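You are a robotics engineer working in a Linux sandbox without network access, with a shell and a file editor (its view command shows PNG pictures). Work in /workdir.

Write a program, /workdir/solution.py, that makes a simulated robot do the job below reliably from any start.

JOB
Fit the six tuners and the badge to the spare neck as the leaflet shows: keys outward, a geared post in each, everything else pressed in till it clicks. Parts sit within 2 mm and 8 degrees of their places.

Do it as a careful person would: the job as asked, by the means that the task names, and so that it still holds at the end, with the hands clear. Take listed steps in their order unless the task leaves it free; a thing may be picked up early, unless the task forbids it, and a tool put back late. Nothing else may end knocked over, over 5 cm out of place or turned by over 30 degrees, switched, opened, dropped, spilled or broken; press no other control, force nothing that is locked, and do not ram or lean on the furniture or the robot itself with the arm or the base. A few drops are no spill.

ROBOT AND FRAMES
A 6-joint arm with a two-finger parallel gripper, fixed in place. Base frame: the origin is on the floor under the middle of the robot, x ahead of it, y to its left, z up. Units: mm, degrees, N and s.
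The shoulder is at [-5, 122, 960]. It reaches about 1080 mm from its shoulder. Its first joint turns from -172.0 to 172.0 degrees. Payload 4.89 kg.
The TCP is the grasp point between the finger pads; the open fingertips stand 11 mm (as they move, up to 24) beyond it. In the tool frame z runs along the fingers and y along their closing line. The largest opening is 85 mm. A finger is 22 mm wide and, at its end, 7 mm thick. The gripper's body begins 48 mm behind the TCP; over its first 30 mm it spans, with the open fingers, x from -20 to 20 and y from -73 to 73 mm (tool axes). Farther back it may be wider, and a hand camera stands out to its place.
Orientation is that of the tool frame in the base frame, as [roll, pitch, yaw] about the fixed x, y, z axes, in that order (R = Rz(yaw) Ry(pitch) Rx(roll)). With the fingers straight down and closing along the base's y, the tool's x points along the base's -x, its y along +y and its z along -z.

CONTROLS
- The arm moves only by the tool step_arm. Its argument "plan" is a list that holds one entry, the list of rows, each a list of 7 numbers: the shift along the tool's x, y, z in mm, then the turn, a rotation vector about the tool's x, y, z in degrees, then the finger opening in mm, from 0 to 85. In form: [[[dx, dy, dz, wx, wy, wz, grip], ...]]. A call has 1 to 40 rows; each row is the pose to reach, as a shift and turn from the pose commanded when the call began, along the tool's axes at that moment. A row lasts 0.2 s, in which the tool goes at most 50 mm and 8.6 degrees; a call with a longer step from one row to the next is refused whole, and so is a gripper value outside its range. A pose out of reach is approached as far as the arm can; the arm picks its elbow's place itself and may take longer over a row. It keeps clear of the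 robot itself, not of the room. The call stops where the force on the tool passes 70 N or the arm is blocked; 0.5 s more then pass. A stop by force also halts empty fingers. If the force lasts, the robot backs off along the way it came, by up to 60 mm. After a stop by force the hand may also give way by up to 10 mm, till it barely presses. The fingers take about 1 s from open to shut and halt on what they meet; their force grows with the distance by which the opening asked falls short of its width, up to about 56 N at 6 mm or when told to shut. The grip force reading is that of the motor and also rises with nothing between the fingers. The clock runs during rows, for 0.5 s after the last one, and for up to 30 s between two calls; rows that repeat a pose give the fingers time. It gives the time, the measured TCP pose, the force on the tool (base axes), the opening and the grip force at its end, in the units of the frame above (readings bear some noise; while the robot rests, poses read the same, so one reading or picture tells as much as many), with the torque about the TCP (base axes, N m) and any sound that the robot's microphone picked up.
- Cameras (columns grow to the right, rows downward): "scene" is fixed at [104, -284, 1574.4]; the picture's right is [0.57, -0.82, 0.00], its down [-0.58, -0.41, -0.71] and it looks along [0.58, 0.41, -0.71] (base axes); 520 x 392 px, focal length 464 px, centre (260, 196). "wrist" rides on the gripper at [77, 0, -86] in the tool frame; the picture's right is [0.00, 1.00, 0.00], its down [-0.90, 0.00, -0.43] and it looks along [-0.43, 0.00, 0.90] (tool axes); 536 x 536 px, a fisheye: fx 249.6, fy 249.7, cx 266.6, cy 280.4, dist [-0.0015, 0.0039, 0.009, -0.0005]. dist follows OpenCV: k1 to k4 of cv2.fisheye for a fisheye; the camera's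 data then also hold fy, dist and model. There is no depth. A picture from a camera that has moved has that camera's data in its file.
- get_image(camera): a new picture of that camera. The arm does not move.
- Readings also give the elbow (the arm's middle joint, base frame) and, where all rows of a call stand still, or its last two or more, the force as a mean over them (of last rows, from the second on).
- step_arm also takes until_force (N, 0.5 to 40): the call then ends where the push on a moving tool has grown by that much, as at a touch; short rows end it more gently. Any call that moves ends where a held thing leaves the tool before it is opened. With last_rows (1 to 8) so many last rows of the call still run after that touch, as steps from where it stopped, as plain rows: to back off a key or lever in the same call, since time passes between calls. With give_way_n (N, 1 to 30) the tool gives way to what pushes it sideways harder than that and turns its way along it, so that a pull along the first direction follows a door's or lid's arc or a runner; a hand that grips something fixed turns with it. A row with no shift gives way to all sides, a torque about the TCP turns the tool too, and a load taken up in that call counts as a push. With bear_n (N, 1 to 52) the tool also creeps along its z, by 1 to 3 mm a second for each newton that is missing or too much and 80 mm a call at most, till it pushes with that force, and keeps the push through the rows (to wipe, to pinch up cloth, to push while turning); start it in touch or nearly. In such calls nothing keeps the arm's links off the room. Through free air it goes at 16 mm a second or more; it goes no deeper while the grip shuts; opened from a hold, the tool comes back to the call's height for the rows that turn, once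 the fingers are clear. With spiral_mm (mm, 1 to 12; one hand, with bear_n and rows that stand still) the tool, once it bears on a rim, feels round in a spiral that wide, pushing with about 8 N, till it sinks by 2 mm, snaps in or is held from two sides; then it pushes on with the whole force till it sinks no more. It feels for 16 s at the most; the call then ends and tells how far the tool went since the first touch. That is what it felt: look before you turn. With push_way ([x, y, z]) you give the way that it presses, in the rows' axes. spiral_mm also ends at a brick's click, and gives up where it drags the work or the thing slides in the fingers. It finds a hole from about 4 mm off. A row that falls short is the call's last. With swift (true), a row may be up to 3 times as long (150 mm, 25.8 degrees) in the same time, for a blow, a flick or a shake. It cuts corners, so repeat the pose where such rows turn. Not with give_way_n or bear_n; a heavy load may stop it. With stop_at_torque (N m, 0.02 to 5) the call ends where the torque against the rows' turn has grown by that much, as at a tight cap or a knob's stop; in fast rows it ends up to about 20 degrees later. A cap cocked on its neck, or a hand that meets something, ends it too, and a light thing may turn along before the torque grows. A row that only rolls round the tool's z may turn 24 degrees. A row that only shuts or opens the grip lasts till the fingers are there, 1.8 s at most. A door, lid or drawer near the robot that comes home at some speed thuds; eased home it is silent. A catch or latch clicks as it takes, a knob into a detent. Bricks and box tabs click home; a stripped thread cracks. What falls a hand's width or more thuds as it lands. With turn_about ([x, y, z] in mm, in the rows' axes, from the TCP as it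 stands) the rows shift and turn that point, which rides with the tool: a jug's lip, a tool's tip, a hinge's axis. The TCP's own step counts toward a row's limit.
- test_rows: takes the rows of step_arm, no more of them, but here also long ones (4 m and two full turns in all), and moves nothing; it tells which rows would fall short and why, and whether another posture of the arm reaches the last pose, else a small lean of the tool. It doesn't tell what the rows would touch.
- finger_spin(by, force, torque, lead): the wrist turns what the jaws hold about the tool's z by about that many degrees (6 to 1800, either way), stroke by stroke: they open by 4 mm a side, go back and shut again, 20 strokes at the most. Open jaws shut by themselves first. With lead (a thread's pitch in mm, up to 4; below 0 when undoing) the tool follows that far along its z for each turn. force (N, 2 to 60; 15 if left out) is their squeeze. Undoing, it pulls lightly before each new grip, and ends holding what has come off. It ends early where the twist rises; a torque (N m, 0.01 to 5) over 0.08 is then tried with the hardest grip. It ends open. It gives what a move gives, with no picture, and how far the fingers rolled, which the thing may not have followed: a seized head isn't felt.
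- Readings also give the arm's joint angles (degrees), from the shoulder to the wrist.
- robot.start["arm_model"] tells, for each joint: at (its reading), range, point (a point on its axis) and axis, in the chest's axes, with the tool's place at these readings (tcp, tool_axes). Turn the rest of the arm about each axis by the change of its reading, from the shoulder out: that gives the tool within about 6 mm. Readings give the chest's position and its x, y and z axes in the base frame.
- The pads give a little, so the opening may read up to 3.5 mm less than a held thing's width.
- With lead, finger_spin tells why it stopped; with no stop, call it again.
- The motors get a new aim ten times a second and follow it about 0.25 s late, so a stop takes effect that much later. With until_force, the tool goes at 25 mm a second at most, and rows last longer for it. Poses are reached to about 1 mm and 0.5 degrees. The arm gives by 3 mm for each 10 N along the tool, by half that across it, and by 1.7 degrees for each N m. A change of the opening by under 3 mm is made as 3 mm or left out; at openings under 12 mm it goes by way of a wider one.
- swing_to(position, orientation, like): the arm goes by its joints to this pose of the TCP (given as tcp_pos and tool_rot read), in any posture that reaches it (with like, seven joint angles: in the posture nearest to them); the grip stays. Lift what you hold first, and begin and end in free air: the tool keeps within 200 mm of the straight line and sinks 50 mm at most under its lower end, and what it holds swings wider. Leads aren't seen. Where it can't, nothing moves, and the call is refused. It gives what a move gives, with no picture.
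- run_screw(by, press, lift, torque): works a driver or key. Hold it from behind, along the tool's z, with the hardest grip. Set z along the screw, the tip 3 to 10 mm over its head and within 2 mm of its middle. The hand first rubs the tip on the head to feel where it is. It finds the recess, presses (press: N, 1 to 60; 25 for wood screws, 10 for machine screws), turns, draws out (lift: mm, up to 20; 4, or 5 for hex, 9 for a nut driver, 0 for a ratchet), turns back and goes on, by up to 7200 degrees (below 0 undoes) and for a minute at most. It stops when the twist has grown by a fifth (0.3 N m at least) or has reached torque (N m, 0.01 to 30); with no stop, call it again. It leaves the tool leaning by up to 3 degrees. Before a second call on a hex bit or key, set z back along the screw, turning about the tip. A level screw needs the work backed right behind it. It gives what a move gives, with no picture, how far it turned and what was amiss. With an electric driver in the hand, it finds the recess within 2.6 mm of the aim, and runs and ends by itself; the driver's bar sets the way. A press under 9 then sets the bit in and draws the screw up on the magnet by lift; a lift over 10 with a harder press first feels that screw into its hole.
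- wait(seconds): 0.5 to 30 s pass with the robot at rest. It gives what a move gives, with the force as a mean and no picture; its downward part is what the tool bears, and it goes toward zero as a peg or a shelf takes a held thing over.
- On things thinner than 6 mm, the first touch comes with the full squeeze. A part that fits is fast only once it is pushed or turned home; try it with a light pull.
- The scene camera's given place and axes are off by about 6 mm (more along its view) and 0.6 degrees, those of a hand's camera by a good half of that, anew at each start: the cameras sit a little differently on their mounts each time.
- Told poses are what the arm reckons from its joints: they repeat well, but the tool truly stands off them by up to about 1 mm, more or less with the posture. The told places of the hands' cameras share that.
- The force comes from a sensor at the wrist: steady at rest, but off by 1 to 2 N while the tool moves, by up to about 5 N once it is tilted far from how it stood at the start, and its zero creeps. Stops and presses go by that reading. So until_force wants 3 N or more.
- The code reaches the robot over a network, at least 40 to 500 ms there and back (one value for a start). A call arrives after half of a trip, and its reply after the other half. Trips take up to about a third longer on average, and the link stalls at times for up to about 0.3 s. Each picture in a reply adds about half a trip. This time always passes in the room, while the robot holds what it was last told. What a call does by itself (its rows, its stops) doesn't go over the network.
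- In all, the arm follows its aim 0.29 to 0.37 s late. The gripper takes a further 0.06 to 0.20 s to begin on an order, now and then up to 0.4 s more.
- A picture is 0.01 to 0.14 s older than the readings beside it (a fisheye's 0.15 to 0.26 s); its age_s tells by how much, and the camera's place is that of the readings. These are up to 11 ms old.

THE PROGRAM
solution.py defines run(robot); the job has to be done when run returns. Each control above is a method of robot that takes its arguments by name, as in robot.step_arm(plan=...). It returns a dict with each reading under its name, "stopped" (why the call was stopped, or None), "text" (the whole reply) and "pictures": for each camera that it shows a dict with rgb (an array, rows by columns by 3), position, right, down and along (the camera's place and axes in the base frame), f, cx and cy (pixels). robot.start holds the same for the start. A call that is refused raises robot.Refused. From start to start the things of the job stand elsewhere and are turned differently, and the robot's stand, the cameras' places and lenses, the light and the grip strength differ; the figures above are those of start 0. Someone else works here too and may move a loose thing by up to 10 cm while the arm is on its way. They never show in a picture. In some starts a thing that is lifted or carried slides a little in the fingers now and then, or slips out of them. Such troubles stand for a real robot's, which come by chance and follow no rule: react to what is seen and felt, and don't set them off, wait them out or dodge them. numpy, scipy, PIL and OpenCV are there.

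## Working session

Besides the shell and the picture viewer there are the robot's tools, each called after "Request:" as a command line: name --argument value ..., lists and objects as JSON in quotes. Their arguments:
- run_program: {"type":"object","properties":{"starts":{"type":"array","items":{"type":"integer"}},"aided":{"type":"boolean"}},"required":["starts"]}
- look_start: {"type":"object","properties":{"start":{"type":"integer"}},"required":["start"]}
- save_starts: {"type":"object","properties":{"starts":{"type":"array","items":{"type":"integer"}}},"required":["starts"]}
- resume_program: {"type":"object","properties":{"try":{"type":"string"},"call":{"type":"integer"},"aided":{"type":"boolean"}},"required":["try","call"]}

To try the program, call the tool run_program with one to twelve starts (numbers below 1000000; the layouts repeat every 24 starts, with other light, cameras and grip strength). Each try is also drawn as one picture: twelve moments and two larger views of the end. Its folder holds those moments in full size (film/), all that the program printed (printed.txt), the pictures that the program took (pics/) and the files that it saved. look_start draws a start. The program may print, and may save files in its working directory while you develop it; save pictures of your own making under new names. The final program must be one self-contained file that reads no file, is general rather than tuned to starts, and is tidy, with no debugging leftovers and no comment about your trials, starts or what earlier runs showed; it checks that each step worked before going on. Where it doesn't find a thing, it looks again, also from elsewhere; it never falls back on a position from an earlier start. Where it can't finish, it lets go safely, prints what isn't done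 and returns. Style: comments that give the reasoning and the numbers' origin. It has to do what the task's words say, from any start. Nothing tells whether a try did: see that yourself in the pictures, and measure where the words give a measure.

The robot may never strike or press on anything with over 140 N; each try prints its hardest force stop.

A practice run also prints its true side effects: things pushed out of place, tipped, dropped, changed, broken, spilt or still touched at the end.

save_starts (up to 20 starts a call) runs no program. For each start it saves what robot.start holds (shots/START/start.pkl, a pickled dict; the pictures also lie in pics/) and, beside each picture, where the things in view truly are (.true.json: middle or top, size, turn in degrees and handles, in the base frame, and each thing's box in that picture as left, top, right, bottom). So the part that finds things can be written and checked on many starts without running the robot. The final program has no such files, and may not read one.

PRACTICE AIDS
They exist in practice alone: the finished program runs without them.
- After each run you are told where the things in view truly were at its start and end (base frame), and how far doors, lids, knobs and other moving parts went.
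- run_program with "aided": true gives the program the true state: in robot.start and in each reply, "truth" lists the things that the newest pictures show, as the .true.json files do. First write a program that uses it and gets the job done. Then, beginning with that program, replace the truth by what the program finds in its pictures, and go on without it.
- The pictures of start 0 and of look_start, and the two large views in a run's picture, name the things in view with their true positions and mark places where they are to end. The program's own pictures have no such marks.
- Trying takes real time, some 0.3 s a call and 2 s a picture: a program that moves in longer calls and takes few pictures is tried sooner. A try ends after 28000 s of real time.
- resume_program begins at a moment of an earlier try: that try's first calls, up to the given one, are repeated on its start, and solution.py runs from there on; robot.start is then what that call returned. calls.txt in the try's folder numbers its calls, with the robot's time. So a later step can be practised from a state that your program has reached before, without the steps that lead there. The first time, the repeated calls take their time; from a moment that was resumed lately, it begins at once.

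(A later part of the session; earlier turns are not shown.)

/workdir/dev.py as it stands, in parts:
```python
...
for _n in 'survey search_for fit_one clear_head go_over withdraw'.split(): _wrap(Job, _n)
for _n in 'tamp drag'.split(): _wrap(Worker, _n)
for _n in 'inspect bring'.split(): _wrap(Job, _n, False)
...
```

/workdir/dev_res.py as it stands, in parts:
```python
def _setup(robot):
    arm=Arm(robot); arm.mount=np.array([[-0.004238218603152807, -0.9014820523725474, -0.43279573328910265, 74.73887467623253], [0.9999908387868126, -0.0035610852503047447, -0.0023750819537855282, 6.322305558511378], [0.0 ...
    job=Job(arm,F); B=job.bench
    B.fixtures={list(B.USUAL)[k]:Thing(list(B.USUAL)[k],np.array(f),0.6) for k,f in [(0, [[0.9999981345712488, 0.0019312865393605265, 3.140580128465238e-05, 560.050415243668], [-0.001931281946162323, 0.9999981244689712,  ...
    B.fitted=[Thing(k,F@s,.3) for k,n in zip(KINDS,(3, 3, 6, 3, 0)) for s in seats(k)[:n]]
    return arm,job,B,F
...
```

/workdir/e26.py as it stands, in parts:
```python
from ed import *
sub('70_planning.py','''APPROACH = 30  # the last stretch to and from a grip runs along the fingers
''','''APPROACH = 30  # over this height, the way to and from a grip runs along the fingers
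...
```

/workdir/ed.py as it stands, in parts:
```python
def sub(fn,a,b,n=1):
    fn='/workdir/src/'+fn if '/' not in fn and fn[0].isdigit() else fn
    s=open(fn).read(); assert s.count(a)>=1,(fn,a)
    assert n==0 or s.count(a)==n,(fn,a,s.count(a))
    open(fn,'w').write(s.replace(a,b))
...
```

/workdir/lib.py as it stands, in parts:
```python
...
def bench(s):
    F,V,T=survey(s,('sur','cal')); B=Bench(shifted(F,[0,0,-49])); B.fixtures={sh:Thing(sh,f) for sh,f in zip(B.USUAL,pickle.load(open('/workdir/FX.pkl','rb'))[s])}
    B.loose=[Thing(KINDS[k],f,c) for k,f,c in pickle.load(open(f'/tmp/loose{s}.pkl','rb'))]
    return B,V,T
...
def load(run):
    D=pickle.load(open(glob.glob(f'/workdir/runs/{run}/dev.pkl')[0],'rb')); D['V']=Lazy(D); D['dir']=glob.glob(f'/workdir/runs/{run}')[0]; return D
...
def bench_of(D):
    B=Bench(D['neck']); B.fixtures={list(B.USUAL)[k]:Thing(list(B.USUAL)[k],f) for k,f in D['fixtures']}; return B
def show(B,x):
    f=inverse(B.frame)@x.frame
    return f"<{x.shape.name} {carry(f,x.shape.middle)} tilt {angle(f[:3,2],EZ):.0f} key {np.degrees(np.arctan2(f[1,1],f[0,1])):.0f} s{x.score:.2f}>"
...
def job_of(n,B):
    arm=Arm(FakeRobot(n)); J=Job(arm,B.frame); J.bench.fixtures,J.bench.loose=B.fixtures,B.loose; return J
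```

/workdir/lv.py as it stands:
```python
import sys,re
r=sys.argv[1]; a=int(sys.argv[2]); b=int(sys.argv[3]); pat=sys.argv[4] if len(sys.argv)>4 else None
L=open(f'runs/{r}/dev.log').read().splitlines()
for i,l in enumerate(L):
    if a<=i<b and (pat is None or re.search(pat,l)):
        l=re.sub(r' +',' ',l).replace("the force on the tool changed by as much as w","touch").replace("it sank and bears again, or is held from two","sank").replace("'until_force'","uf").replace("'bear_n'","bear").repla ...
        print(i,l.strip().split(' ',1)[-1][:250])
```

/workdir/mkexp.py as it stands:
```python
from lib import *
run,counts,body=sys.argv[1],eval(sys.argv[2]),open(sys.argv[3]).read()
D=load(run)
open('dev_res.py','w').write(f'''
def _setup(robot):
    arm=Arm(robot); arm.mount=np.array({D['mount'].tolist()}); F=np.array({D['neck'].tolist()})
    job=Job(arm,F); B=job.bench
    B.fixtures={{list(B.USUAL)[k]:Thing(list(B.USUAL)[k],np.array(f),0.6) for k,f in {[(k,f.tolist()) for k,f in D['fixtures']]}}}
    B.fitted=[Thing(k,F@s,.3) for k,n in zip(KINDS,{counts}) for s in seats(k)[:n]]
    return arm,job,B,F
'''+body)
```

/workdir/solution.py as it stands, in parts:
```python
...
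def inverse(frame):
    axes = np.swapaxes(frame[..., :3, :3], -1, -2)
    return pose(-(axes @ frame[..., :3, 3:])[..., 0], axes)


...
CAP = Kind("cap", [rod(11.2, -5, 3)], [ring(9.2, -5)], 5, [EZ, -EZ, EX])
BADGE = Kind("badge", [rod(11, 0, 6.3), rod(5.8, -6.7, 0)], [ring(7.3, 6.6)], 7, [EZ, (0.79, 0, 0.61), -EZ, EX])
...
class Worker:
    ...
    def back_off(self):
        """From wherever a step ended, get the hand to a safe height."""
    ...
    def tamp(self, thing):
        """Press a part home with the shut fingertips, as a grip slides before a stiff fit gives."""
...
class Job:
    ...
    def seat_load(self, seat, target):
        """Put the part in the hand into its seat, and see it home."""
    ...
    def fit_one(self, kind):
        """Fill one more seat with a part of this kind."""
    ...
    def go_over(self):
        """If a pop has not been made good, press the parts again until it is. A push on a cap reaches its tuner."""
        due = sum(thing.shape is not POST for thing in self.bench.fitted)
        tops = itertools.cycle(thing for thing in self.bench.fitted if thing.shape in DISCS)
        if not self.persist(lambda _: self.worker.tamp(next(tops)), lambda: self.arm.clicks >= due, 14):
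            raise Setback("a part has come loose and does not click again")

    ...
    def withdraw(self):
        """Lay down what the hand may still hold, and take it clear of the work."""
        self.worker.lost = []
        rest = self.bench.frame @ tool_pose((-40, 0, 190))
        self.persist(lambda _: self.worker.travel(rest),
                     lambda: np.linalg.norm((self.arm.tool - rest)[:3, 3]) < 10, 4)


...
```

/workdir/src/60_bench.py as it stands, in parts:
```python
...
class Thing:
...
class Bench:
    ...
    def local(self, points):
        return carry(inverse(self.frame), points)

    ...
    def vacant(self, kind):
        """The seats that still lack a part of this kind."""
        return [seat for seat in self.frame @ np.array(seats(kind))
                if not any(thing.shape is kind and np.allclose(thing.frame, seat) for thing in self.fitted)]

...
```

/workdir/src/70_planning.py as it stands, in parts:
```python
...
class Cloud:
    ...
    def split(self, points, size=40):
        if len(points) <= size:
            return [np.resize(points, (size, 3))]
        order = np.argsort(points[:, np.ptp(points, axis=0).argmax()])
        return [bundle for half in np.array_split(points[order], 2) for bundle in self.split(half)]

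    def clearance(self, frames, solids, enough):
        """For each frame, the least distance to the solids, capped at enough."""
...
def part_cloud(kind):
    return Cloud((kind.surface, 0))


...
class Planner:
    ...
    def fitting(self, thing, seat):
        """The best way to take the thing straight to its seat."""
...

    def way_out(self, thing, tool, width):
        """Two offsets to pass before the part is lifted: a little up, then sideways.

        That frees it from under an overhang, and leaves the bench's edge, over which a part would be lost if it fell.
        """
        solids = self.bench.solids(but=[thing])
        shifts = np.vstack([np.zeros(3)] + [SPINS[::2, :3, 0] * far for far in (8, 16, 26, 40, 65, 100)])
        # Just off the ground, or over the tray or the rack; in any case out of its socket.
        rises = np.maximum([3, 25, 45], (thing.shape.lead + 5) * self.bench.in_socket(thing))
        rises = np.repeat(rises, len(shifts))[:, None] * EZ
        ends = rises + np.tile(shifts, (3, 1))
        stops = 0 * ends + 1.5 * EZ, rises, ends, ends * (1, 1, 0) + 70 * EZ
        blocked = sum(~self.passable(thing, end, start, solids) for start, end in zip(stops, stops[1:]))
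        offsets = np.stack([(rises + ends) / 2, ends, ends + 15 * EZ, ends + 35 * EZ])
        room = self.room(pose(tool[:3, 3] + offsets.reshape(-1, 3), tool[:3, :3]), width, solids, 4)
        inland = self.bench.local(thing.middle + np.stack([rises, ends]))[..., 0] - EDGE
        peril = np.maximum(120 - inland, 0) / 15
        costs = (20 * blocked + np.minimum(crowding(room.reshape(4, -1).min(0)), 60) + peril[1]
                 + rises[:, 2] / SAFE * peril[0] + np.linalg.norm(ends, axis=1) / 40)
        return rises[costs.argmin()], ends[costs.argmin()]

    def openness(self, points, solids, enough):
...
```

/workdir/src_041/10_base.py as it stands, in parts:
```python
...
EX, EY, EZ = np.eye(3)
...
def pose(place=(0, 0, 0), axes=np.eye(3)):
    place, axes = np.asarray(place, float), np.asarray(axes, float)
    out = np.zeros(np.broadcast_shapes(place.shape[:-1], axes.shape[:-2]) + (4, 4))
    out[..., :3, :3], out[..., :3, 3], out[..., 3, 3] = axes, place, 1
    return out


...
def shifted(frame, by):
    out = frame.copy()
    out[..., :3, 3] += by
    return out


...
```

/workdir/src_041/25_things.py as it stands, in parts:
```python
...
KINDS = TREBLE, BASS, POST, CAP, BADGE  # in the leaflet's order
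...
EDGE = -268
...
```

View /workdir/v/a.png

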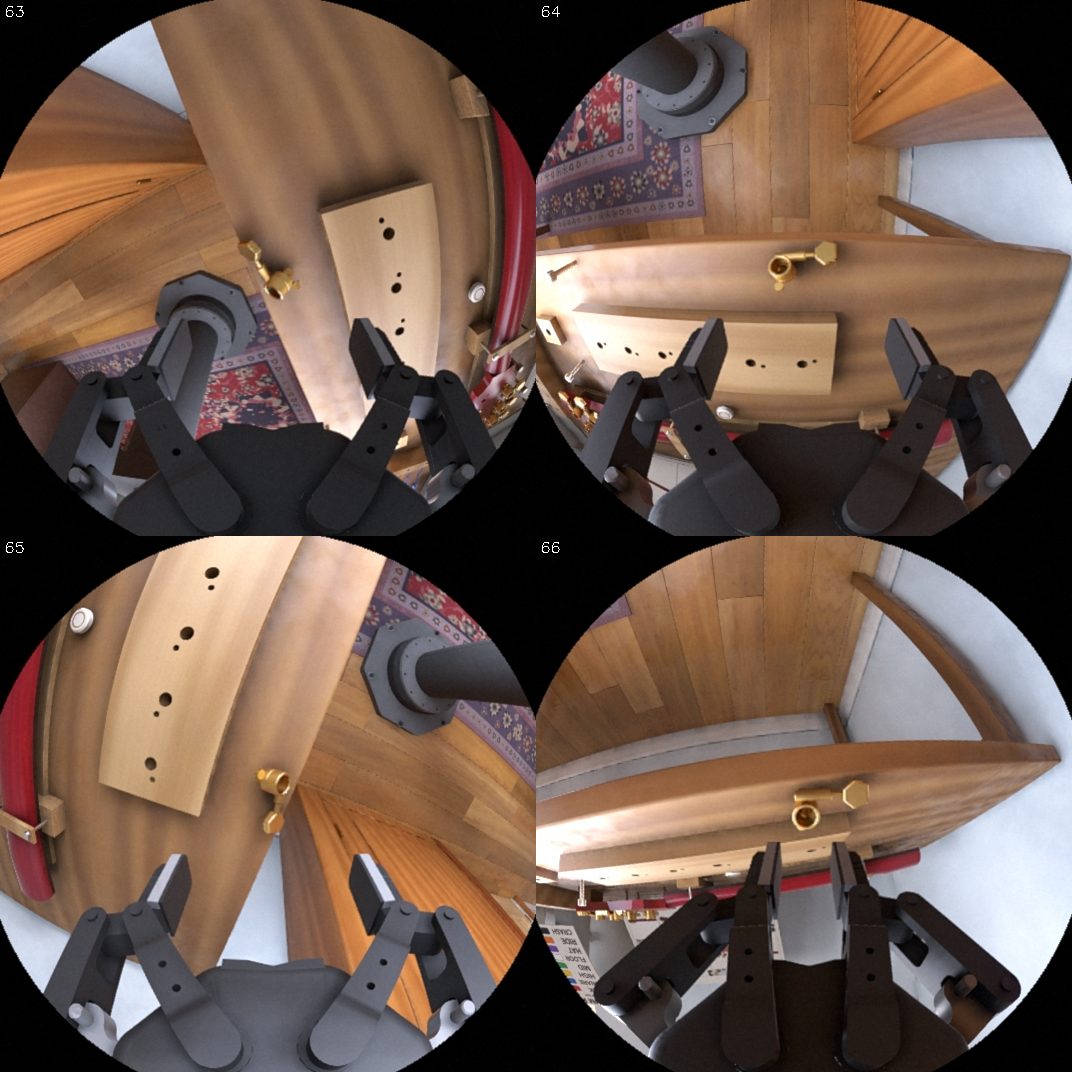

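```bash
cd /workdir && export OMP_NUM_THREADS=1 OPENBLAS_NUM_THREADS=1 && grep -n "def shifted" -A6 src/10_base.py; grep -n "class Thing" -A32 src/*.py | cut -d- -f3- | head -50; sed -n 1,140p src/60_bench.py
```

```text
75:def shifted(frame, by):
76-    out = frame.copy()
77-    out[..., :3, 3] += by
78-    return out
79-
80-
81-def nudged(frame, step):
src/60_bench.py:10:class Thing:
    shape: Shape
    frame: np.ndarray
    score: float = 0.0

    @property
    def middle(self):
        return carry(self.frame, self.shape.middle)

    @property
    def top(self):
        """A point just over it, which shows even when the rest is sunk in a hole."""
        return np.r_[self.middle[:2], carry(self.frame, self.shape.hull)[:, 2].max() + 1]

    @property
    def askew(self):
        """Whether it is a disc that is tilted as it would not lie by itself."""
        return self.shape in DISCS and abs(angle(self.frame[:3, 2], EZ) - angle(self.shape.ups, EZ)).min() > 10

    def distance(self, points):
        return self.shape.distance(carry(inverse(self.frame), points))

    def overlaps(self, other):
        """Whether the two claim the same room, beyond touching."""
        if np.linalg.norm(self.middle - other.middle) > 60:
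            return False
        gaps = [a.distance(carry(b.frame, b.shape.surface)) for a, b in ((self, other), (other, self))]
        return any((gap < 1).mean() > 0.2 or (gap < -1).mean() > 0.04 for gap in gaps)

    def solids(self):
        return [solid.placed(self.frame) for solid in self.shape.solids]



# ---------------------------------------------------------------- what stands where

# True parts have a clarity of 0.25 in poor light and 0.75 in good; stray edges seldom reach 0.3.
SEEN, CLEAR = 0.2, 0.3


@dataclasses.dataclass(eq=False)
class Thing:
    shape: Shape
    frame: np.ndarray
    score: float = 0.0

    @property
    def middle(self):
        return carry(self.frame, self.shape.middle)

    @property
    def top(self):
        """A point just over it, which shows even when the rest is sunk in a hole."""
        return np.r_[self.middle[:2], carry(self.frame, self.shape.hull)[:, 2].max() + 1]

    @property
    def askew(self):
        """Whether it is a disc that is tilted as it would not lie by itself."""
        return self.shape in DISCS and abs(angle(self.frame[:3, 2], EZ) - angle(self.shape.ups, EZ)).min() > 10

    def distance(self, points):
        return self.shape.distance(carry(inverse(self.frame), points))

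    def overlaps(self, other):
        """Whether the two claim the same room, beyond touching."""
        if np.linalg.norm(self.middle - other.middle) > 60:
            return False
        gaps = [a.distance(carry(b.frame, b.shape.surface)) for a, b in ((self, other), (other, self))]
        return any((gap < 1).mean() > 0.2 or (gap < -1).mean() > 0.04 for gap in gaps)

    def solids(self):
        return [solid.placed(self.frame) for solid in self.shape.solids]

    def colour_match(self, views):
        """How far its colour bears out that it is what it seems, from 0 to 1. A tuner's edges need no help."""
        kind, middle = self.shape, self.middle
        if kind.keyed:
            return 1
        points, readings = kind.wall.surface(2.4), []
        for view in views:
            shown, log = points[~kind.hides(points, carry(inverse(self.frame), view.eye))], view.log
            own, around = (np.median(sample(log, view.project(places)), 0) for places in
                           (carry(self.frame, 0.8 * shown + 0.2 * kind.pivot), middle + 35 * SPINS[:, :3, 0]))
            readings.append([own @ (-1, 2, -1), own @ (1, 0, -1), (own - around) @ (-1, 0, 1)])
        yellow, warm, bluer = np.median(readings, 0)
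        # In any light this sum is over 0.3 on a cap, and 0.2 at most on a gear or the pearl.
        golden = yellow + 0.3 * warm > 0.26
        if kind is CAP:
            return golden and yellow > 0.11  # wood is as warm, but less yellow
        # Those two are not crimson, and about 0.25 bluer than the wood round them, except in glare or by the leaflet.
        return (not golden and yellow > -0.2) * (1 if bluer > 0.08 else 0.7)


class Bench:
    """The neck, the holders and the parts, as last seen."""

    # Where to begin the search for each, in the neck's frame.
    USUAL = {TRAY: (-155, 200), RACK: (-55, -200), BLOCK: (-155, -60), LEAFLET: (175, 60)}

    def __init__(self, frame):
        self.frame = frame
        self.neck, self.surroundings = Thing(NECK, frame), Thing(SURROUNDINGS, frame)
        self.fixtures, self.loose, self.fitted = {}, [], []
        self.tried = []  # the places of the parts that have been tried, once for each try

    def local(self, points):
        return carry(inverse(self.frame), points)

    def parts(self, kind):
        return [thing for thing in self.loose if thing.shape is kind]

    def vacant(self, kind):
        """The seats that still lack a part of this kind."""
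        return [seat for seat in self.frame @ np.array(seats(kind))
                if not any(thing.shape is kind and np.allclose(thing.frame, seat) for thing in self.fitted)]

    def likely(self):
        """The loose parts without the doubtful spares: a kind has only as many as it has vacant seats."""
        return [thing for kind in KINDS
                for thing in sorted(self.parts(kind), key=lambda thing: -thing.score)[:len(self.vacant(kind))]]

    def lacks(self, kind):
        return sum(self.promise(thing) > CLEAR for thing in self.parts(kind)) < len(self.vacant(kind))

    def tries(self, thing):
        return sum(np.linalg.norm(thing.middle - place) < 10 for place in self.tried)

    def promise(self, thing):
        """Going by this shares out the tries in proportion to how clear the parts are."""
        return SEEN + (thing.score - SEEN) / (1 + self.tries(thing))

    def hiders(self, near):
        things = [self.neck, *self.fixtures.values(), *self.fitted]
        return [(thing.shape, thing.frame) for thing in things if thing.distance(near) < 70]

    def best_views(self, views, point, count):
        """The nearest views that show this point, those blinded by glare last."""
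        hiders, around = self.hiders(point), point + 12 * np.array([EX, -EX, EY, -EY])
        near = [view for view in views if np.linalg.norm(view.eye - point) < 420 and view.shows(around).all()]
        near.sort(key=lambda view: np.linalg.norm(view.eye - point)
                  + 150 * (sample(view.rgb, view.project(around)).min() > 225))
        return list(itertools.islice((view for view in near if not hidden(point, view.eye, hiders)), count))

    def find_fixtures(self, views):
        """Find the holders and the leaflet. One that these views do not show is taken to be where it was."""
        found, self.fixtures = self.fixtures, {}
        for shape, usual in self.USUAL.items():
            tries = []
            for x, y in lattice([-80, 0, 80], [-80, 0, 80]) + usual:
                frames = self.frame @ np.array([flat_pose(x, y, 0, yaw) for yaw in np.arange(-24, 24.1, 1.5)])
                near = self.best_views(views, carry(self.frame, (x, y, 10)), 8)
                if near:
                    scores, frames = search(shape, frames, near, 42, 2.0)
                    tries.append((scores.max(), frames[scores.argmax()], near))
            fits = []
            for _, frame, near in sorted(tries, key=lambda one: -one[0])[:3]:
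                near = self.best_views(views, frame[:3, 3] + 10 * EZ, 8) or near
                scores, frames = search(shape, frame @ np.array([flat_pose(0, 0, 0, yaw) for yaw in range(-3, 4)]),
                                        near, 12)
                fits.append(refine(shape, frames[scores.argmax()], near, (5, 4, 3, 2, 2), slack=LEVEL))
            score, frame = max(fits, key=lambda one: one[0], default=(0, None))
            # True ones reach 0.45 or more; the neck's long edge passes for the leaflet's foot with 0.2.
            if score > CLEAR:
                found[shape] = Thing(shape, frame, score)
        self.fixtures = found

    def fixtures_stand(self, views):
        """Whether the holders that these views show are still where they were."""
        near = [(thing, self.best_views(views, thing.frame[:3, 3] + 10 * EZ, 8)) for thing in self.fixtures.values()]
        return all(clarity(thing.shape, thing.frame, views) > 0.5 * thing.score
                   for thing, views in near if len(views) > 3 and thing.shape is not LEAFLET)
```

```bash
cd /workdir && export OMP_NUM_THREADS=1 OPENBLAS_NUM_THREADS=1 && cat > e28.py <<'E'
from ed import *
sub('70_planning.py','''    def way_out(self, thing, tool, width):
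        """Two offsets to pass before the part is lifted: a little up, then sideways.

        That frees it from under an overhang, and leaves the bench's edge, over which a part would be lost if it fell.
        """
        solids = self.bench.solids(but=[thing])
''','''    def off_the_edge(self, thing, tool, width, solids):
        """How the part can be shifted inland just off the ground: as far as there is room, to 80 mm from the edge."""
        wanted = max(EDGE + 80 - self.bench.local(thing.middle)[0], 1)
        shifts = np.arange(0, wanted, 4)[:, None] * self.bench.frame[:3, 0]
        moves = pose(shifts + 3 * EZ)
        room = np.minimum(self.room(moves @ tool, width, solids, 4),
                          part_cloud(thing.shape).clearance(moves @ thing.frame, solids[1:], 4))
        return shifts[np.logical_and.accumulate(room[1:] > 2.5).sum()]

    def way_out(self, thing, tool, width):
        """Offsets to pass before the part is lifted: twice a little up, then sideways.

        That leaves the bench's edge, over which it would be lost if it fell, and frees it from under an overhang.
        """
        solids = self.bench.solids(but=[thing])
        first = self.off_the_edge(thing, tool, width, solids)
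        thing, tool = Thing(thing.shape, shifted(thing.frame, first)), shifted(tool, first)
''')
sub('70_planning.py','''        return rises[costs.argmin()], ends[costs.argmin()]
''','''        return 3 * EZ, first + 3 * EZ, first + rises[costs.argmin()], first + ends[costs.argmin()]
''')
E
python e28.py; cat > t_wo.py <<'E'
from lib import *
import re
def one(run,n):
    D=load(run); B=bench_of(D); J=job_of(n,B); P=J.planner
    for i,k,f0,f1 in D['last']:
        t=Thing(KINDS[k],f1,.5); x=B.local(t.middle)[0]
        if x<-185:
            J.bench.loose=[t]
            for seat in J.bench.vacant(t.shape)[:1]:
                p=P.fitting(t,seat)
                if p.pick is None: continue
                t0=time.time(); w=P.way_out(t,p.pick,p.width)
                print(run,show(B,t),[list(np.round(B.frame[:3,:3].T@o).astype(int).tolist()) for o in w],'%.1f'%(time.time()-t0))
import os
shots=sorted(int(s) for s in os.listdir('shots') if s.isdigit())
for r in sorted(glob.glob('runs/042*')):
    n=int(r.split('start')[1]); one(r.split('/')[1],[s for s in shots if s%24==n%24][0])
E
timeout 550 python t_wo.py
```

```text
042_start276 <treble tuner [-189.7  412.1   12.6] tilt 46 key 148 s0.50> [[0, 0, 3], [0, 0, 3], [0, 0, 3], [25, -7, 3]] 0.2
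042_start276 <post [-235.4  115.2   23.4] tilt 1 key 135 s0.50> [[0, 0, 3], [24, 0, 3], [24, 0, 25], [87, -17, 25]] 0.2
042_start276 <post [-216.6 -145.    23.2] tilt 1 key 135 s0.50> [[0, 0, 3], [4, 0, 3], [4, 0, 3], [50, 46, 3]] 0.2
042_start276 <post [-228.3   48.6   23.6] tilt 1 key 135 s0.50> [[0, 0, 3], [16, 0, 3], [16, 0, 3], [87, -71, 3]] 0.2
042_start276 <post [-185.7 -273.5   22.9] tilt 1 key 135 s0.50> [[0, 0, 3], [0, 0, 3], [0, 0, 3], [39, -10, 3]] 0.2
042_start276 <badge [-232.7 -215.5    6.4] tilt 0 key 135 s0.50> [[0, 0, 3], [28, 0, 3], [28, 0, 25], [74, -46, 25]] 0.2
042_start277 <cap [-189.6 -195.2   21.6] tilt 0 key 45 s0.50> [[0, 0, 3], [0, 0, 3], [0, 0, 10], [46, -46, 10]] 0.3
042_start278 <treble tuner [-232.4  391.     9.3] tilt 20 key 95 s0.50> [[0, 0, 3], [24, 0, 3], [24, 0, 3], [80, 32, 3]] 0.3
042_start278 <post [-254.1 -107.1   23.2] tilt 0 key 90 s0.50> [[0, 0, 3], [64, 0, 3], [64, 0, 3], [104, 0, 3]] 0.2
042_start278 <post [-233.  -224.1   22.3] tilt 0 key 90 s0.50> [[0, 0, 3], [44, 0, 3], [44, 0, 25], [84, 0, 25]] 0.2
042_start279 <bass tuner [-195.   267.6   22.2] tilt 3 key -175 s0.50> [[0, 0, 3], [0, 0, 3], [0, 0, 15], [39, -10, 15]] 0.4
042_start279 <post [-219.5 -109.8   23.2] tilt 0 key 135 s0.50> [[0, 0, 3], [28, 0, 3], [28, 0, 3], [67, -10, 3]] 0.2
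042_start279 <post [-246.2 -204.8   23.1] tilt 0 key 135 s0.50> [[0, 0, 3], [40, 0, 3], [40, 0, 45], [103, -17, 45]] 0.2
042_start280 <bass tuner [-249.7   54.3   12.1] tilt 46 key 83 s0.50> [[0, 0, 3], [36, 0, 3], [36, 0, 25], [101, 0, 25]] 0.3
042_start280 <post [-205.9 -171.4   22.7] tilt 1 key 90 s0.50> [[0, 0, 3], [8, 0, 3], [8, 0, 25], [64, -33, 25]] 0.2
042_start280 <badge [-232.6  111.8    7. ] tilt 0 key 90 s0.50> [[0, 0, 3], [16, 0, 3], [16, 0, 25], [81, 0, 25]] 0.3
042_start282 <treble tuner [-187.9  437.7   12.2] tilt 47 key 177 s0.50> [[0, 0, 3], [0, 0, 3], [0, 0, 3], [39, -11, 3]] 0.2
042_start282 <treble tuner [-215.8   11.5    9.9] tilt 22 key -171 s0.50> [[0, 0, 3], [24, 0, 3], [24, 0, 3], [63, 10, 3]] 0.3
042_start282 <bass tuner [-253.2  235.8   12.4] tilt 48 key 95 s0.50> [[0, 0, 3], [28, 0, 3], [28, 0, 25], [124, -26, 25]] 0.2
042_start282 <badge [-208.1 -107.9    6.2] tilt 0 key 135 s0.50> [[0, 0, 3], [20, 0, 3], [20, 0, 3], [45, -7, 3]] 0.2
042_start283 <treble tuner [-237.3   68.4    9.2] tilt 22 key 99 s0.50> [[0, 0, 3], [12, 0, 3], [12, 0, 25], [77, 0, 25]] 0.3
042_start283 <treble tuner [-253.2  254.3   11.7] tilt 47 key -71 s0.50> [[0, 0, 3], [36, 0, 3], [36, 0, 25], [101, 0, 25]] 0.3
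042_start284 <bass tuner [-232.6 -199.     9.3] tilt 22 key 164 s0.50> [[0, 0, 3], [8, 0, 3], [8, 0, 3], [8, 0, 3]] 0.3
042_start284 <bass tuner [-243.7   33.9    9.1] tilt 22 key -96 s0.50> [[0, 0, 3], [20, 0, 3], [20, 0, 25], [85, 0, 25]] 0.3
042_start284 <post [-200.2   14.3   22.4] tilt 1 key 90 s0.50> [[0, 0, 3], [12, 0, 3], [12, 0, 3], [52, 0, 3]] 0.2
042_start285 <treble tuner [-238.1  -33.4    9.3] tilt 19 key -99 s0.50> [[0, 0, 3], [48, 0, 3], [48, 0, 25], [88, 0, 25]] 0.3
042_start285 <bass tuner [-252.5  326.3   11.4] tilt 45 key 97 s0.50> [[0, 0, 3], [24, 0, 3], [24, 0, 25], [111, -50, 25]] 0.3
042_start286 <bass tuner [-256.4  225.8   11.9] tilt 46 key 90 s0.50> [[0, 0, 3], [40, 0, 3], [40, 0, 25], [105, 0, 25]] 0.2
042_start286 <post [-252.5 -250.4   23.1] tilt 1 key 90 s0.50> [[0, 0, 3], [36, 0, 3], [36, 0, 25], [101, 0, 25]] 0.1
042_start286 <post [-233.  -173.2   23.1] tilt 1 key 90 s0.50> [[0, 0, 3], [4, 0, 3], [4, 0, 3], [54, 87, 3]] 0.2
042_start286 <cap [-186.7 -230.4   22.2] tilt 0 key 90 s0.50> [[0, 0, 3], [0, 0, 3], [0, 0, 25], [40, 0, 25]] 0.2
042_start287 <bass tuner [-248.   -33.4    9.1] tilt 23 key -126 s0.50> [[0, 0, 3], [52, 0, 3], [52, 0, 25], [92, 0, 25]] 0.3
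042_start287 <bass tuner [-251.2  195.3    9. ] tilt 22 key -131 s0.50> [[0, 0, 3], [20, 0, 3], [20, 0, 25], [107, -50, 25]] 0.3
042_start287 <post [-222.7 -202.5   22.8] tilt 0 key 90 s0.50> [[0, 0, 3], [8, 0, 3], [8, 0, 25], [48, 0, 25]] 0.2
042_start287 <badge [-220.8 -125.     5.8] tilt 0 key 90 s0.50> [[0, 0, 3], [32, 0, 3], [32, 0, 3], [67, 20, 3]] 0.3
```

```bash
cd /workdir && export OMP_NUM_THREADS=1 OPENBLAS_NUM_THREADS=1 && cat > x3.py <<'E'
def _run(robot):
    arm,job,B,F=_setup(robot); W=job.worker; arm.clicks=8
    try:
        W.back_off(); job.survey=(lambda s: (lambda views=(): s(views)))(job.survey)
        for x in (-32.9,-75.9,-161.9): B.loose.append(Thing(CAP,F@pose((x,-226.9,23.3)),.6))
        B.loose.append(Thing(BADGE,F@pose((-131.4,-9.1,6.1))@pose(-BADGE.middle),.6))
        for kind in KINDS:
            while B.vacant(kind): job.fit_one(kind)
        job.go_over(); print('All fitted',arm.clicks)
        for t in B.fitted[:6]: W.tamp(t,True); print(arm.clicks)
    finally: job.withdraw()
E
python mkexp.py 042_start283 "(3,3,6,3,0)" x3.py && sed -i "s/for _n in 'tamp drag'.split(): _wrap(Worker, _n)/for _n in 'tamp drag'.split(): _wrap(Worker, _n)/" dev.py && cat src/*.py dev.py dev_res.py > solution.py
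```

```text
(no output)
```

Request:
resume_program --try "042_start283" --call 445 --aided true

```text
start 283: the program ran to its end; ended at 1740 s after 201 calls; force stops 0; side effects: none; picture: runs/045_start283/film.png
truly, at the start (base frame, mm): geared post middle [651.0, 105.0, 762.0], turned 64.0 degrees; geared post middle [800.0, -92.0, 762.0], turned 96.0 degrees; geared post middle [762.0, 300.0, 762.0], turned -15.0 degrees; geared post middle [634.0, 319.0, 762.0], turned -164.0 degrees; geared post middle [813.0, 59.0, 762.0], turned 16.0 degrees; geared post middle [643.0, 141.0, 762.0], turned 139.0 degrees; treble tuner middle [657.0, 512.0, 752.0], turned -67.0 degrees; treble tuner middle [462.0, 455.0, 752.0], turned -154.0 degrees; treble tuner middle [478.0, 270.0, 750.0], turned 7.0 degrees; bass tuner middle [636.0, 441.0, 752.0], turned -179.0 degrees; bass tuner middle [543.0, 422.0, 762.0], turned -90.0 degrees; bass tuner middle [781.0, 243.0, 752.0], turned -168.0 degrees; tuner cap middle [553.0, -27.0, 763.0], turned -90.0 degrees; tuner cap middle [596.0, -27.0, 763.0], turned -90.0 degrees; tuner cap middle [639.0, -27.0, 763.0], turned -90.0 degrees; tuner cap middle [682.0, -27.0, 763.0], turned -90.0 degrees
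truly, at the end (base frame, mm): treble tuner middle [754.0, 153.0, 792.0], turned -90.0 degrees; treble tuner middle [754.0, 241.0, 792.0], turned -90.0 degrees; treble tuner middle [754.0, 196.0, 792.0], turned -90.0 degrees; bass tuner middle [676.0, 196.0, 792.0], turned -89.0 degrees; bass tuner middle [676.0, 240.0, 792.0], turned -89.0 degrees; bass tuner middle [676.0, 153.0, 792.0], turned -90.0 degrees; tuner cap middle [693.0, 244.0, 803.0], turned -105.0 degrees; tuner cap middle [737.0, 200.0, 803.0], turned -106.0 degrees; tuner cap middle [693.0, 200.0, 803.0], turned -105.0 degrees; tuner cap middle [693.0, 156.0, 803.0], turned -62.0 degrees; tuner cap middle [737.0, 156.0, 803.0], turned -120.0 degrees; tuner cap middle [737.0, 244.0, 804.0], turned -91.0 degrees; pearl badge middle [715.0, 117.0, 789.0], turned 165.0 degrees; badge holder middle [560.0, 140.0, 747.0], turned -90.0 degrees; gear holder middle [660.0, -2.0, 760.0], turned -90.0 degrees; tuner holder middle [560.0, 400.0, 750.0], turned -90.0 degrees
All fitted 13
13
13
13
13
13
13
```

```bash
cd /workdir && python lv.py 045_start283 0 200 | cut -c1-170
```

```text
0 neck [714.8 199.6 740.4] -0.2057268394795901 mount [74.7 6.3 -89.5]
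1 >fit_one cap
2 <inspect <cap [-32.9 -227.1 22.1] tilt 0 key 90 s0.63>
3 take <plan 8.5 w22 tilt 0> -> <cap [-22. -44.1 62.9] tilt 0 key 120 s0.00>
4 lastlook pic3 s0.47 moved [0.2 0.4 -0.] [-0. 0. 0.]
5 regard pic4 moved [-0.1 0. -0.1] [-0. -0.2 -0.] lean 0 truth-est [0.2 -0.6 -0.5] tilt 0 vs 1
6 send#16 t1297.3 {uf: 5} @[-21.6 -39.8 85.9] off [0.4 0. 3.2] tilt 0 F [0.3, -0.9, 0.6] w 22.4 touch
7 send#17 t1306.2 {bear: 10, sp: 3} @[-22.6 -39.8 83.2] off [-1. 0.1 -2.7] tilt 1 F [-0.19, -1.24, 7.85] w 22.4 sank
8 send#18 t1308.1 {bear: 30} @[-22.2 -39.4 81.7] off [0.4 0.3 -1.5] tilt 1 F [-3.48, 1.08, 21.84] w 22.4 ['heard: snap']
9 <let_go <cap [-21.9 -43.7 61.9] tilt 1 key 119 s0.63>
10 >fit_one cap
11 <inspect <cap [-75.9 -227.2 22.] tilt 0 key 90 s0.67>
12 take <plan 8.2 w22 tilt 0> -> <cap [-22. -0. 62.9] tilt 0 key 75 s0.00>
13 lastlook pic8 s0.56 moved [0.1 0.1 0.] [0. 0. 0.]
14 regard pic9 moved [-0.3 0. -0.] [0. 0. 0.] lean 0 truth-est [0.3 -0.1 -1.1] tilt 0 vs 0
15 send#40 t1367.6 {bear: 30} @[-21.9 4.2 83.6] off [0.4 -0.1 -0.9] tilt 0 F [-5.71, -1.23, 21.86] w 21.6 ['heard: snap']
16 <let_go <cap [-21.8 0.2 62.3] tilt 0 key 75 s0.67>
17 >fit_one cap
18 <inspect <cap [-162. -227.4 21.7] tilt 0 key 90 s0.65>
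19 take <plan 8.3 w22 tilt 0> -> <cap [-22. 44.1 62.9] tilt 0 key 75 s0.00>
20 lastlook pic13 s0.53 moved [0.3 0.2 0.] [0. 0. -0.]
21 regard pic14 moved [-0.3 -0. -0.3] [0. -0.1 -0.] lean 0 truth-est [-0. -0.1 -0.7] tilt 0 vs 0
22 send#61 t1424.3 {bear: 30} @[-22.1 47.9 82.2] off [0. -0.1 -1.4] tilt 0 F [-5.03, -0.19, 22.3] w 21.6 ['heard: snap']
23 <let_go <cap [-22. 44.3 61.9] tilt 0 key 75 s0.65>
24 >fit_one badge
25 <inspect <badge [-131.5 -9.4 6.] tilt 0 key 90 s0.65>
26 take <plan 7.8 w22 tilt 0> -> <badge [-0. -83.1 51.3] tilt 0 key 90 s0.00>
27 lastlook pic18 s0.59 moved [0.4 0. -0.] [0. 0. 0.]
28 regard pic19 moved [-0.5 -0. -0.2] [0. -0. -0.] lean 0 truth-est [-0.2 -0.4 -0.1] tilt 0 vs 0
29 send#83 t1485.4 {bear: 30} @[0.4 -83.2 74.5] off [0.3 0.1 -2.8] tilt 0 F [-5.35, -0.57, 20.37] w 22.0 ['heard: snap']
30 <let_go <badge [0.4 -83.1 48.4] tilt 0 key 90 s0.65>
31 >go_over
32 >tamp <badge [-0. -83.1 48.8] tilt 0 key 90 s0.30>
33 send#90 t1501.4 {bear: 52} @[0.2 -83. 79.] off [-0.2 -0.1 -1.] tilt 0 F [-10.69, -1.37, 41.1] w 0.0
34 >tamp <cap [-22. -44.1 62.9] tilt 0 key 90 s0.30>
35 send#96 t1513.5 {bear: 52} @[-22.2 -44.5 90.2] off [0. -0.1 -0.7] tilt 1 F [-10.82, -1.71, 40.87] w 0.0
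36 >tamp <bass [-38.9 -47.4 51.5] tilt 0 key 180 s0.30>
37 send#102 t1526.7 {bear: 52} @[-41.7 -63.1 80.4] off [0.8 -0.3 -1.8] tilt 1 F [-9.72, -1.65, 40.39] w 0.0
38 >tamp <cap [22. -44.1 62.9] tilt 0 key 90 s0.30>
39 send#108 t1538.8 {bear: 52} @[21.8 -43.8 90.2] off [0.2 0.1 -1.2] tilt 0 F [-10.92, -1.42, 40.82] w 0.0
40 >tamp <treble [38.9 -47.5 51.5] tilt 0 key 0 s0.30>
41 send#114 t1551.5 {bear: 52} @[42.6 -63. 80.9] off [0.3 -0.3 -1.3] tilt 1 F [-9.87, -1.71, 40.03] w 0.0
42 >tamp <cap [-22. 0. 62.9] tilt 0 key 90 s0.30>
43 send#120 t1563.8 {bear: 52} @[-22.1 -0.1 90.1] off [0.3 0. -1.2] tilt 0 F [-10.67, -2.36, 40.58] w 0.0
44 >tamp <bass [-38.9 -3.3 51.5] tilt 0 key 180 s0.30>
45 send#126 t1576.6 {bear: 52} @[-41.9 -19. 80.5] off [0.2 -0.4 -2.2] tilt 1 F [-10.06, -2.83, 39.97] w 0.0
46 >tamp <cap [22. 0. 62.9] tilt 0 key 90 s0.30>
47 send#132 t1588.7 {bear: 52} @[22.1 -0.7 90.4] off [-0.2 0. -1.2] tilt 1 F [-10.96, -2.31, 40.35] w 0.0
48 >tamp <treble [38.9 -3.4 51.5] tilt 0 key 0 s0.30>
49 send#138 t1601.5 {bear: 52} @[41.9 -18.4 80.7] off [0.2 -0.1 -1.7] tilt 0 F [-10.13, -2.63, 40.15] w 0.0
50 >tamp <cap [-22. 44.1 62.9] tilt 0 key 90 s0.30>
51 send#144 t1613.8 {bear: 52} @[-22.3 43.6 90.3] off [-0.1 0.1 -0.4] tilt 0 F [-11.06, -3.49, 40.76] w 0.0
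52 >tamp <bass [-38.9 40.8 51.5] tilt 0 key 180 s0.30>
53 send#150 t1626.6 {bear: 52} @[-41.8 24.8 80.3] off [0.2 -0.4 -1.7] tilt 1 F [-9.43, -3.29, 40.15] w 0.0
54 >tamp <cap [22. 44.1 62.9] tilt 0 key 90 s0.30>
55 send#156 t1638.8 {bear: 52} @[22. 44. 91.2] off [-0.3 -0.1 -0.9] tilt 0 F [-10.48, -2.87, 41.18] w 0.0
56 >tamp <treble [38.9 40.7 51.5] tilt 0 key 0 s0.30>
57 send#162 t1652.6 {bear: 52} @[42.6 25.4 80.] off [0.7 -0.7 -2.9] tilt 1 F [-9.17, -3.44, 39.44] w 0.0 ['heard: snap']
58 >tamp <treble [38.9 -47.5 51.5] tilt 0 key 0 s0.30> True
59 send#168 t1665.7 {bear: 52} @[42.1 -63.5 80.8] off [0.2 -0.1 -1.2] tilt 1 F [-9.99, -1.65, 39.77] w 0.0
60 >tamp <treble [38.9 -3.4 51.5] tilt 0 key 0 s0.30> True
61 send#174 t1678.6 {bear: 52} @[42.3 -19.3 80.9] off [0.2 -0.3 -1.1] tilt 1 F [-10.18, -2.65, 39.76] w 0.0
62 >tamp <treble [38.9 40.7 51.5] tilt 0 key 0 s0.30> True
63 send#180 t1691.4 {bear: 52} @[41.6 24.7 80.7] off [0.1 -0.1 -1.5] tilt 1 F [-10.35, -3.07, 39.89] w 0.0
64 >tamp <bass [-38.9 -47.4 51.5] tilt 0 key 180 s0.30> True
65 send#186 t1705.0 {bear: 52} @[-42. -63.3 80.7] off [-0.1 -0.3 -1.3] tilt 0 F [-10.2, -1.7, 40.58] w 0.0
66 >tamp <bass [-38.9 -3.3 51.5] tilt 0 key 180 s0.30> True
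67 send#192 t1718.3 {bear: 52} @[-41.7 -19.4 80.3] off [0.2 -0.4 -1.5] tilt 1 F [-9.86, -3.24, 40.25] w 0.0
68 >tamp <bass [-38.9 40.8 51.5] tilt 0 key 180 s0.30> True
69 send#198 t1731.5 {bear: 52} @[-42. 25.7 80.5] off [-0.2 -0.2 -1.9] tilt 1 F [-9.96, -2.91, 40.01] w 0.0
70 >withdraw
71 end
```

```bash
cd /workdir && export OMP_NUM_THREADS=1 OPENBLAS_NUM_THREADS=1 && sed -n 493,499p runs/042_start278/calls.txt && cat > x4.py <<'E'
def _run(robot):
    arm,job,B,F=_setup(robot); W=job.worker; arm.clicks=11; arm.opening=0.0
    seat=B.vacant(CAP)[0]
    W.load=Thing(CAP,inverse(arm.tool)@shifted(seat,3.5*EZ),.5); W.width=22
    W.insert=lambda *a: None
    try: job.seat_load(seat,seat); print('fitted',arm.clicks)
    finally: job.withdraw()
E
python mkexp.py 042_start278 "(3,3,6,5,0)" x4.py && cat src/*.py dev.py dev_res.py > solution.py
```

```text
493 1324.5 s step_arm
494 1327.0 s step_arm
495 1327.1 s get_image
496 1330.4 s step_arm
497 1337.0 s step_arm
498 1338.6 s step_arm
499 1339.8 s step_arm
```

Request:
resume_program --try "042_start278" --call 497 --aided true

```text
start 278: the program ran to its end; ended at 1337 s after 0 calls; force stops 0; side effects: tn cap treble1 is still touched; picture: runs/046_start278/film.png
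truly, at the start (base frame, mm): geared post middle [598.0, 124.0, 762.0], turned -173.0 degrees; geared post middle [818.0, -12.0, 762.0], turned -110.0 degrees; geared post middle [648.0, -11.0, 762.0], turned 100.0 degrees; geared post middle [512.0, -9.0, 762.0], turned 33.0 degrees; geared post middle [936.0, 106.0, 762.0], turned -148.0 degrees; geared post middle [533.0, -126.0, 762.0], turned 54.0 degrees; treble tuner middle [710.0, 433.0, 752.0], turned -80.0 degrees; treble tuner middle [530.0, 490.0, 750.0], turned 2.0 degrees; treble tuner middle [632.0, 180.0, 762.0], turned -90.0 degrees; bass tuner middle [612.0, 535.0, 752.0], turned -157.0 degrees; bass tuner middle [598.0, 330.0, 762.0], turned -90.0 degrees; bass tuner middle [704.0, 146.0, 750.0], turned 1.0 degrees; tuner cap middle [616.0, -115.0, 763.0], turned -90.0 degrees; tuner cap middle [659.0, -115.0, 763.0], turned -90.0 degrees; tuner cap middle [702.0, -116.0, 763.0], turned -90.0 degrees; tuner cap middle [745.0, -116.0, 763.0], turned -90.0 degrees
truly, at the end (base frame, mm): treble tuner middle [804.0, 96.0, 792.0], turned -91.0 degrees; treble tuner middle [804.0, 140.0, 792.0], turned -91.0 degrees; treble tuner middle [804.0, 53.0, 792.0], turned -90.0 degrees; bass tuner middle [726.0, 97.0, 792.0], turned -92.0 degrees; bass tuner middle [726.0, 141.0, 792.0], turned -90.0 degrees; bass tuner middle [726.0, 52.0, 792.0], turned -90.0 degrees; tuner cap middle [743.0, 56.0, 803.0], turned -105.0 degrees; tuner cap middle [787.0, 100.0, 803.0], turned -105.0 degrees; tuner cap middle [743.0, 100.0, 803.0], turned -120.0 degrees; tuner cap middle [744.0, 144.0, 807.0], turned -120.0 degrees; tuner cap middle [787.0, 56.0, 803.0], turned -105.0 degrees; tuner cap middle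 [787.0, 144.0, 803.0], turned -90.0 degrees; pearl badge middle [544.0, 93.0, 747.0], turned -116.0 degrees; badge holder middle [610.0, 40.0, 747.0], turned -90.0 degrees; tuner holder middle [615.0, 309.0, 750.0], turned -90.0 degrees; gear holder middle [723.0, -91.0, 760.0], turned -90.0 degrees
29, 0.0, 765.0774261723752], [0.005937200841603229, 0.9999823746677572, 0.0, 99.79126665032831], [0.0, 0.0, 0.9999999999999999, 740.1052372454344], [0.0, 0.0, 0.0, 1.0]])
  File "solution.py", line 756, in __init__
    self.mount = inverse(self.tool) @ told_camera(robot.start["pictures"]["wrist"])
                                                  ~~~~~~~~~~~~~~~~~~~~~~~^^^^^^^^^
KeyError: 'wrist'
```

```bash
cd /workdir && python lv.py 046_start278 0 200 | cut -c1-170
```

```text
0 (most recent call last):
1 "solution.py", line 2287, in run
2 _run(robot)
3 ~~~~^^^^^^^
4 "solution.py", line 2300, in _run
5 W=job.worker; arm.clicks=11; arm.opening=0.0
6 ~~~~~~^^^^^^^
7 "solution.py", line 2294, in _setup
8 arm.mount=np.array([[-0.000906414597007027, -0.9014469439805315, -0.4328886526587855, 76.27129720701151], [0.9999992627693568, -0.0011668615529141593, 0.000335998301778
9 "solution.py", line 756, in __init__
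10 = inverse(self.tool) @ told_camera(robot.start["pictures"]["wrist"])
11 ~~~~~~~~~~~~~~~~~~~~~~~^^^^^^^^^
12 'wrist'
13 end
```

```bash
cd /workdir && export OMP_NUM_THREADS=1 OPENBLAS_NUM_THREADS=1 && sed -i 's/^def _run(robot):/def _run(robot):\n    robot.start["pictures"]=robot.get_image(camera="wrist")["pictures"]/' x4.py && python mkexp.py 042_start278 "(3,3,6,5,0)" x4.py && cat src/*.py dev.py dev_res.py > solution.py
```

```text
(no output)
```

Request:
resume_program --try "042_start278" --call 497 --aided true

```text
start 278: the program ran to its end; ended at 1359 s after 12 calls; force stops 0; side effects: none; picture: runs/047_start278/film.png
truly, at the start (base frame, mm): geared post middle [598.0, 124.0, 762.0], turned -173.0 degrees; geared post middle [818.0, -12.0, 762.0], turned -110.0 degrees; geared post middle [648.0, -11.0, 762.0], turned 100.0 degrees; geared post middle [512.0, -9.0, 762.0], turned 33.0 degrees; geared post middle [936.0, 106.0, 762.0], turned -148.0 degrees; geared post middle [533.0, -126.0, 762.0], turned 54.0 degrees; treble tuner middle [710.0, 433.0, 752.0], turned -80.0 degrees; treble tuner middle [530.0, 490.0, 750.0], turned 2.0 degrees; treble tuner middle [632.0, 180.0, 762.0], turned -90.0 degrees; bass tuner middle [612.0, 535.0, 752.0], turned -157.0 degrees; bass tuner middle [598.0, 330.0, 762.0], turned -90.0 degrees; bass tuner middle [704.0, 146.0, 750.0], turned 1.0 degrees; tuner cap middle [616.0, -115.0, 763.0], turned -90.0 degrees; tuner cap middle [659.0, -115.0, 763.0], turned -90.0 degrees; tuner cap middle [702.0, -116.0, 763.0], turned -90.0 degrees; tuner cap middle [745.0, -116.0, 763.0], turned -90.0 degrees
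truly, at the end (base frame, mm): treble tuner middle [804.0, 96.0, 792.0], turned -91.0 degrees; treble tuner middle [804.0, 140.0, 792.0], turned -91.0 degrees; treble tuner middle [804.0, 53.0, 792.0], turned -90.0 degrees; bass tuner middle [726.0, 97.0, 792.0], turned -92.0 degrees; bass tuner middle [726.0, 141.0, 792.0], turned -90.0 degrees; bass tuner middle [726.0, 52.0, 792.0], turned -90.0 degrees; tuner cap middle [743.0, 56.0, 803.0], turned -105.0 degrees; tuner cap middle [787.0, 100.0, 803.0], turned -105.0 degrees; tuner cap middle [743.0, 100.0, 803.0], turned -120.0 degrees; tuner cap middle [743.0, 144.0, 803.0], turned -121.0 degrees; tuner cap middle [787.0, 56.0, 803.0], turned -105.0 degrees; tuner cap middle [787.0, 144.0, 803.0], turned -90.0 degrees; pearl badge middle [544.0, 93.0, 747.0], turned -116.0 degrees; badge holder middle [610.0, 40.0, 747.0], turned -90.0 degrees; gear holder middle [723.0, -91.0, 760.0], turned -90.0 degrees; tuner holder middle [615.0, 309.0, 750.0], turned -90.0 degrees
fitted 12
```

```bash
cd /workdir && python lv.py 047_start278 0 200 | cut -c1-170
```

```text
0 neck [765.1 99.8 740.1] 0.3401785489343827 mount [76.3 -1.8 -86.1]
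1 send#1 t1339.0 {bear: 30} @[-19.5 48.7 81.6] off [0.3 0.1 -3.7] tilt 1 F [-4.4, 0.03, 21.23] w 22.0
2 <let_go <cap [-21.7 44.2 62.7] tilt 0 key 90 s0.50>
3 seated [0] True
4 >tamp <cap [-22. 44.1 62.9] tilt 0 key 90 s0.30>
5 send#8 t1351.8 {bear: 52} @[-22.4 44.4 90.5] off [-0.6 0. -1.6] tilt 0 F [-10.26, -0.12, 41.46] w 0.0 ['heard: snap']
6 >withdraw
7 end
```

```bash
cd /workdir && cat src/*.py > solution.py && diff final_041.py solution.py; awk 'length>120' solution.py | wc -l; python -m pyflakes solution.py 2>&1 | head; python -c "import ast;ast.parse(open('solution.py').read())"; grep -n -i "open(\|pickle\|debug\|trial\|truth" solution.py; cp solution.py final_048.py; cp -r src src_048; md5sum solution.py
```

```text
758a759
>         self.popped_at = self.tool[:3, 3]  # where the hand was when a pop was last heard
777a779,780
>             if not self.clicked:
>                 self.popped_at = self.tool[:3, 3]
1603a1607,1615
>     def off_the_edge(self, thing, tool, width, solids):
>         """How the part can be shifted inland just off the ground: as far as there is room, to 80 mm from the edge."""
>         wanted = max(EDGE + 80 - self.bench.local(thing.middle)[0], 1)
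>         shifts = np.arange(0, wanted, 4)[:, None] * self.bench.frame[:3, 0]
>         moves = pose(shifts + 3 * EZ)
>         room = np.minimum(self.room(moves @ tool, width, solids, 4),
>                           part_cloud(thing.shape).clearance(moves @ thing.frame, solids[1:], 4))
>         return shifts[np.logical_and.accumulate(room[1:] > 2.5).sum()]
> 
1605c1617
<         """Two offsets to pass before the part is lifted: a little up, then sideways.
---
>         """Offsets to pass before the part is lifted: twice a little up, then sideways.
1607c1619
<         That frees it from under an overhang, and leaves the bench's edge, over which a part would be lost if it fell.
---
>         That leaves the bench's edge, over which it would be lost if it fell, and frees it from under an overhang.
1609a1622,1623
>         first = self.off_the_edge(thing, tool, width, solids)
>         thing, tool = Thing(thing.shape, shifted(thing.frame, first)), shifted(tool, first)
1623c1637
<         return rises[costs.argmin()], ends[costs.argmin()]
---
>         return 3 * EZ, first + 3 * EZ, first + rises[costs.argmin()], first + ends[costs.argmin()]
1899,1901c1913,1921
<     def tamp(self, thing):
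<         """Press a part home with the shut fingertips, as a grip slides before a stiff fit gives."""
<         touch = self.planner.tamping(carry(thing.frame, EZ * thing.shape.bounds[1, 2]))
---
>     def tamp(self, thing, capped=False):
>         """Press a part home with the shut fingertips, as a grip slides before a stiff fit gives.
> 
>         A cap that has clicked passes no push on to its tuner. That is then pressed on its barrel's outer end,
>         with the fingertips' middle far enough out for them to pass the cap by 3 mm.
>         """
>         kind = thing.shape
>         spot = (19 if kind is TREBLE else -19, 20, 9) if capped else EZ * kind.bounds[1, 2]
>         touch = self.planner.tamping(carry(thing.frame, spot))
1903c1923
<             raise Setback(f"there is no room to press the {thing.shape.name} home")
---
>             raise Setback(f"there is no room to press the {kind.name} home")
2047c2067,2068
<         worker.insert(target, (27 if kind is POST else 3.5) - (target - seat)[2, 3])
---
>         # A cap that is past the cup's rim at all may already grip it, and lifting it again would pull the tuner out.
>         worker.insert(target, {POST: 27, CAP: 4.2}.get(kind, 3.5) - (target - seat)[2, 3])
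2138,2141c2159,2167
<         """If a pop has not been made good, press the parts again until it is. A push on a cap reaches its tuner."""
<         due = sum(thing.shape is not POST for thing in self.bench.fitted)
<         tops = itertools.cycle(thing for thing in self.bench.fitted if thing.shape in DISCS)
<         if not self.persist(lambda _: self.worker.tamp(next(tops)), lambda: self.arm.clicks >= due, 14):
---
>         """If a pop has not been made good, press the parts again until it is, beginning where it was heard."""
>         parts = sorted((thing for thing in reversed(self.bench.fitted) if thing.shape is not POST),
>                        key=lambda thing: np.linalg.norm((thing.frame[:3, 3] - self.arm.popped_at)[:2]))
> 
>         def step(attempt):
>             thing = parts[attempt % len(parts)]
>             self.worker.tamp(thing, capped=thing.shape.keyed)
> 
>         if not self.persist(step, lambda: self.arm.clicks >= len(parts), 2 * len(parts)):
0
python3.13: No module named pyflakes
09a0fdfdb25b9597dc72c23a3b55a34b  solution.py
```

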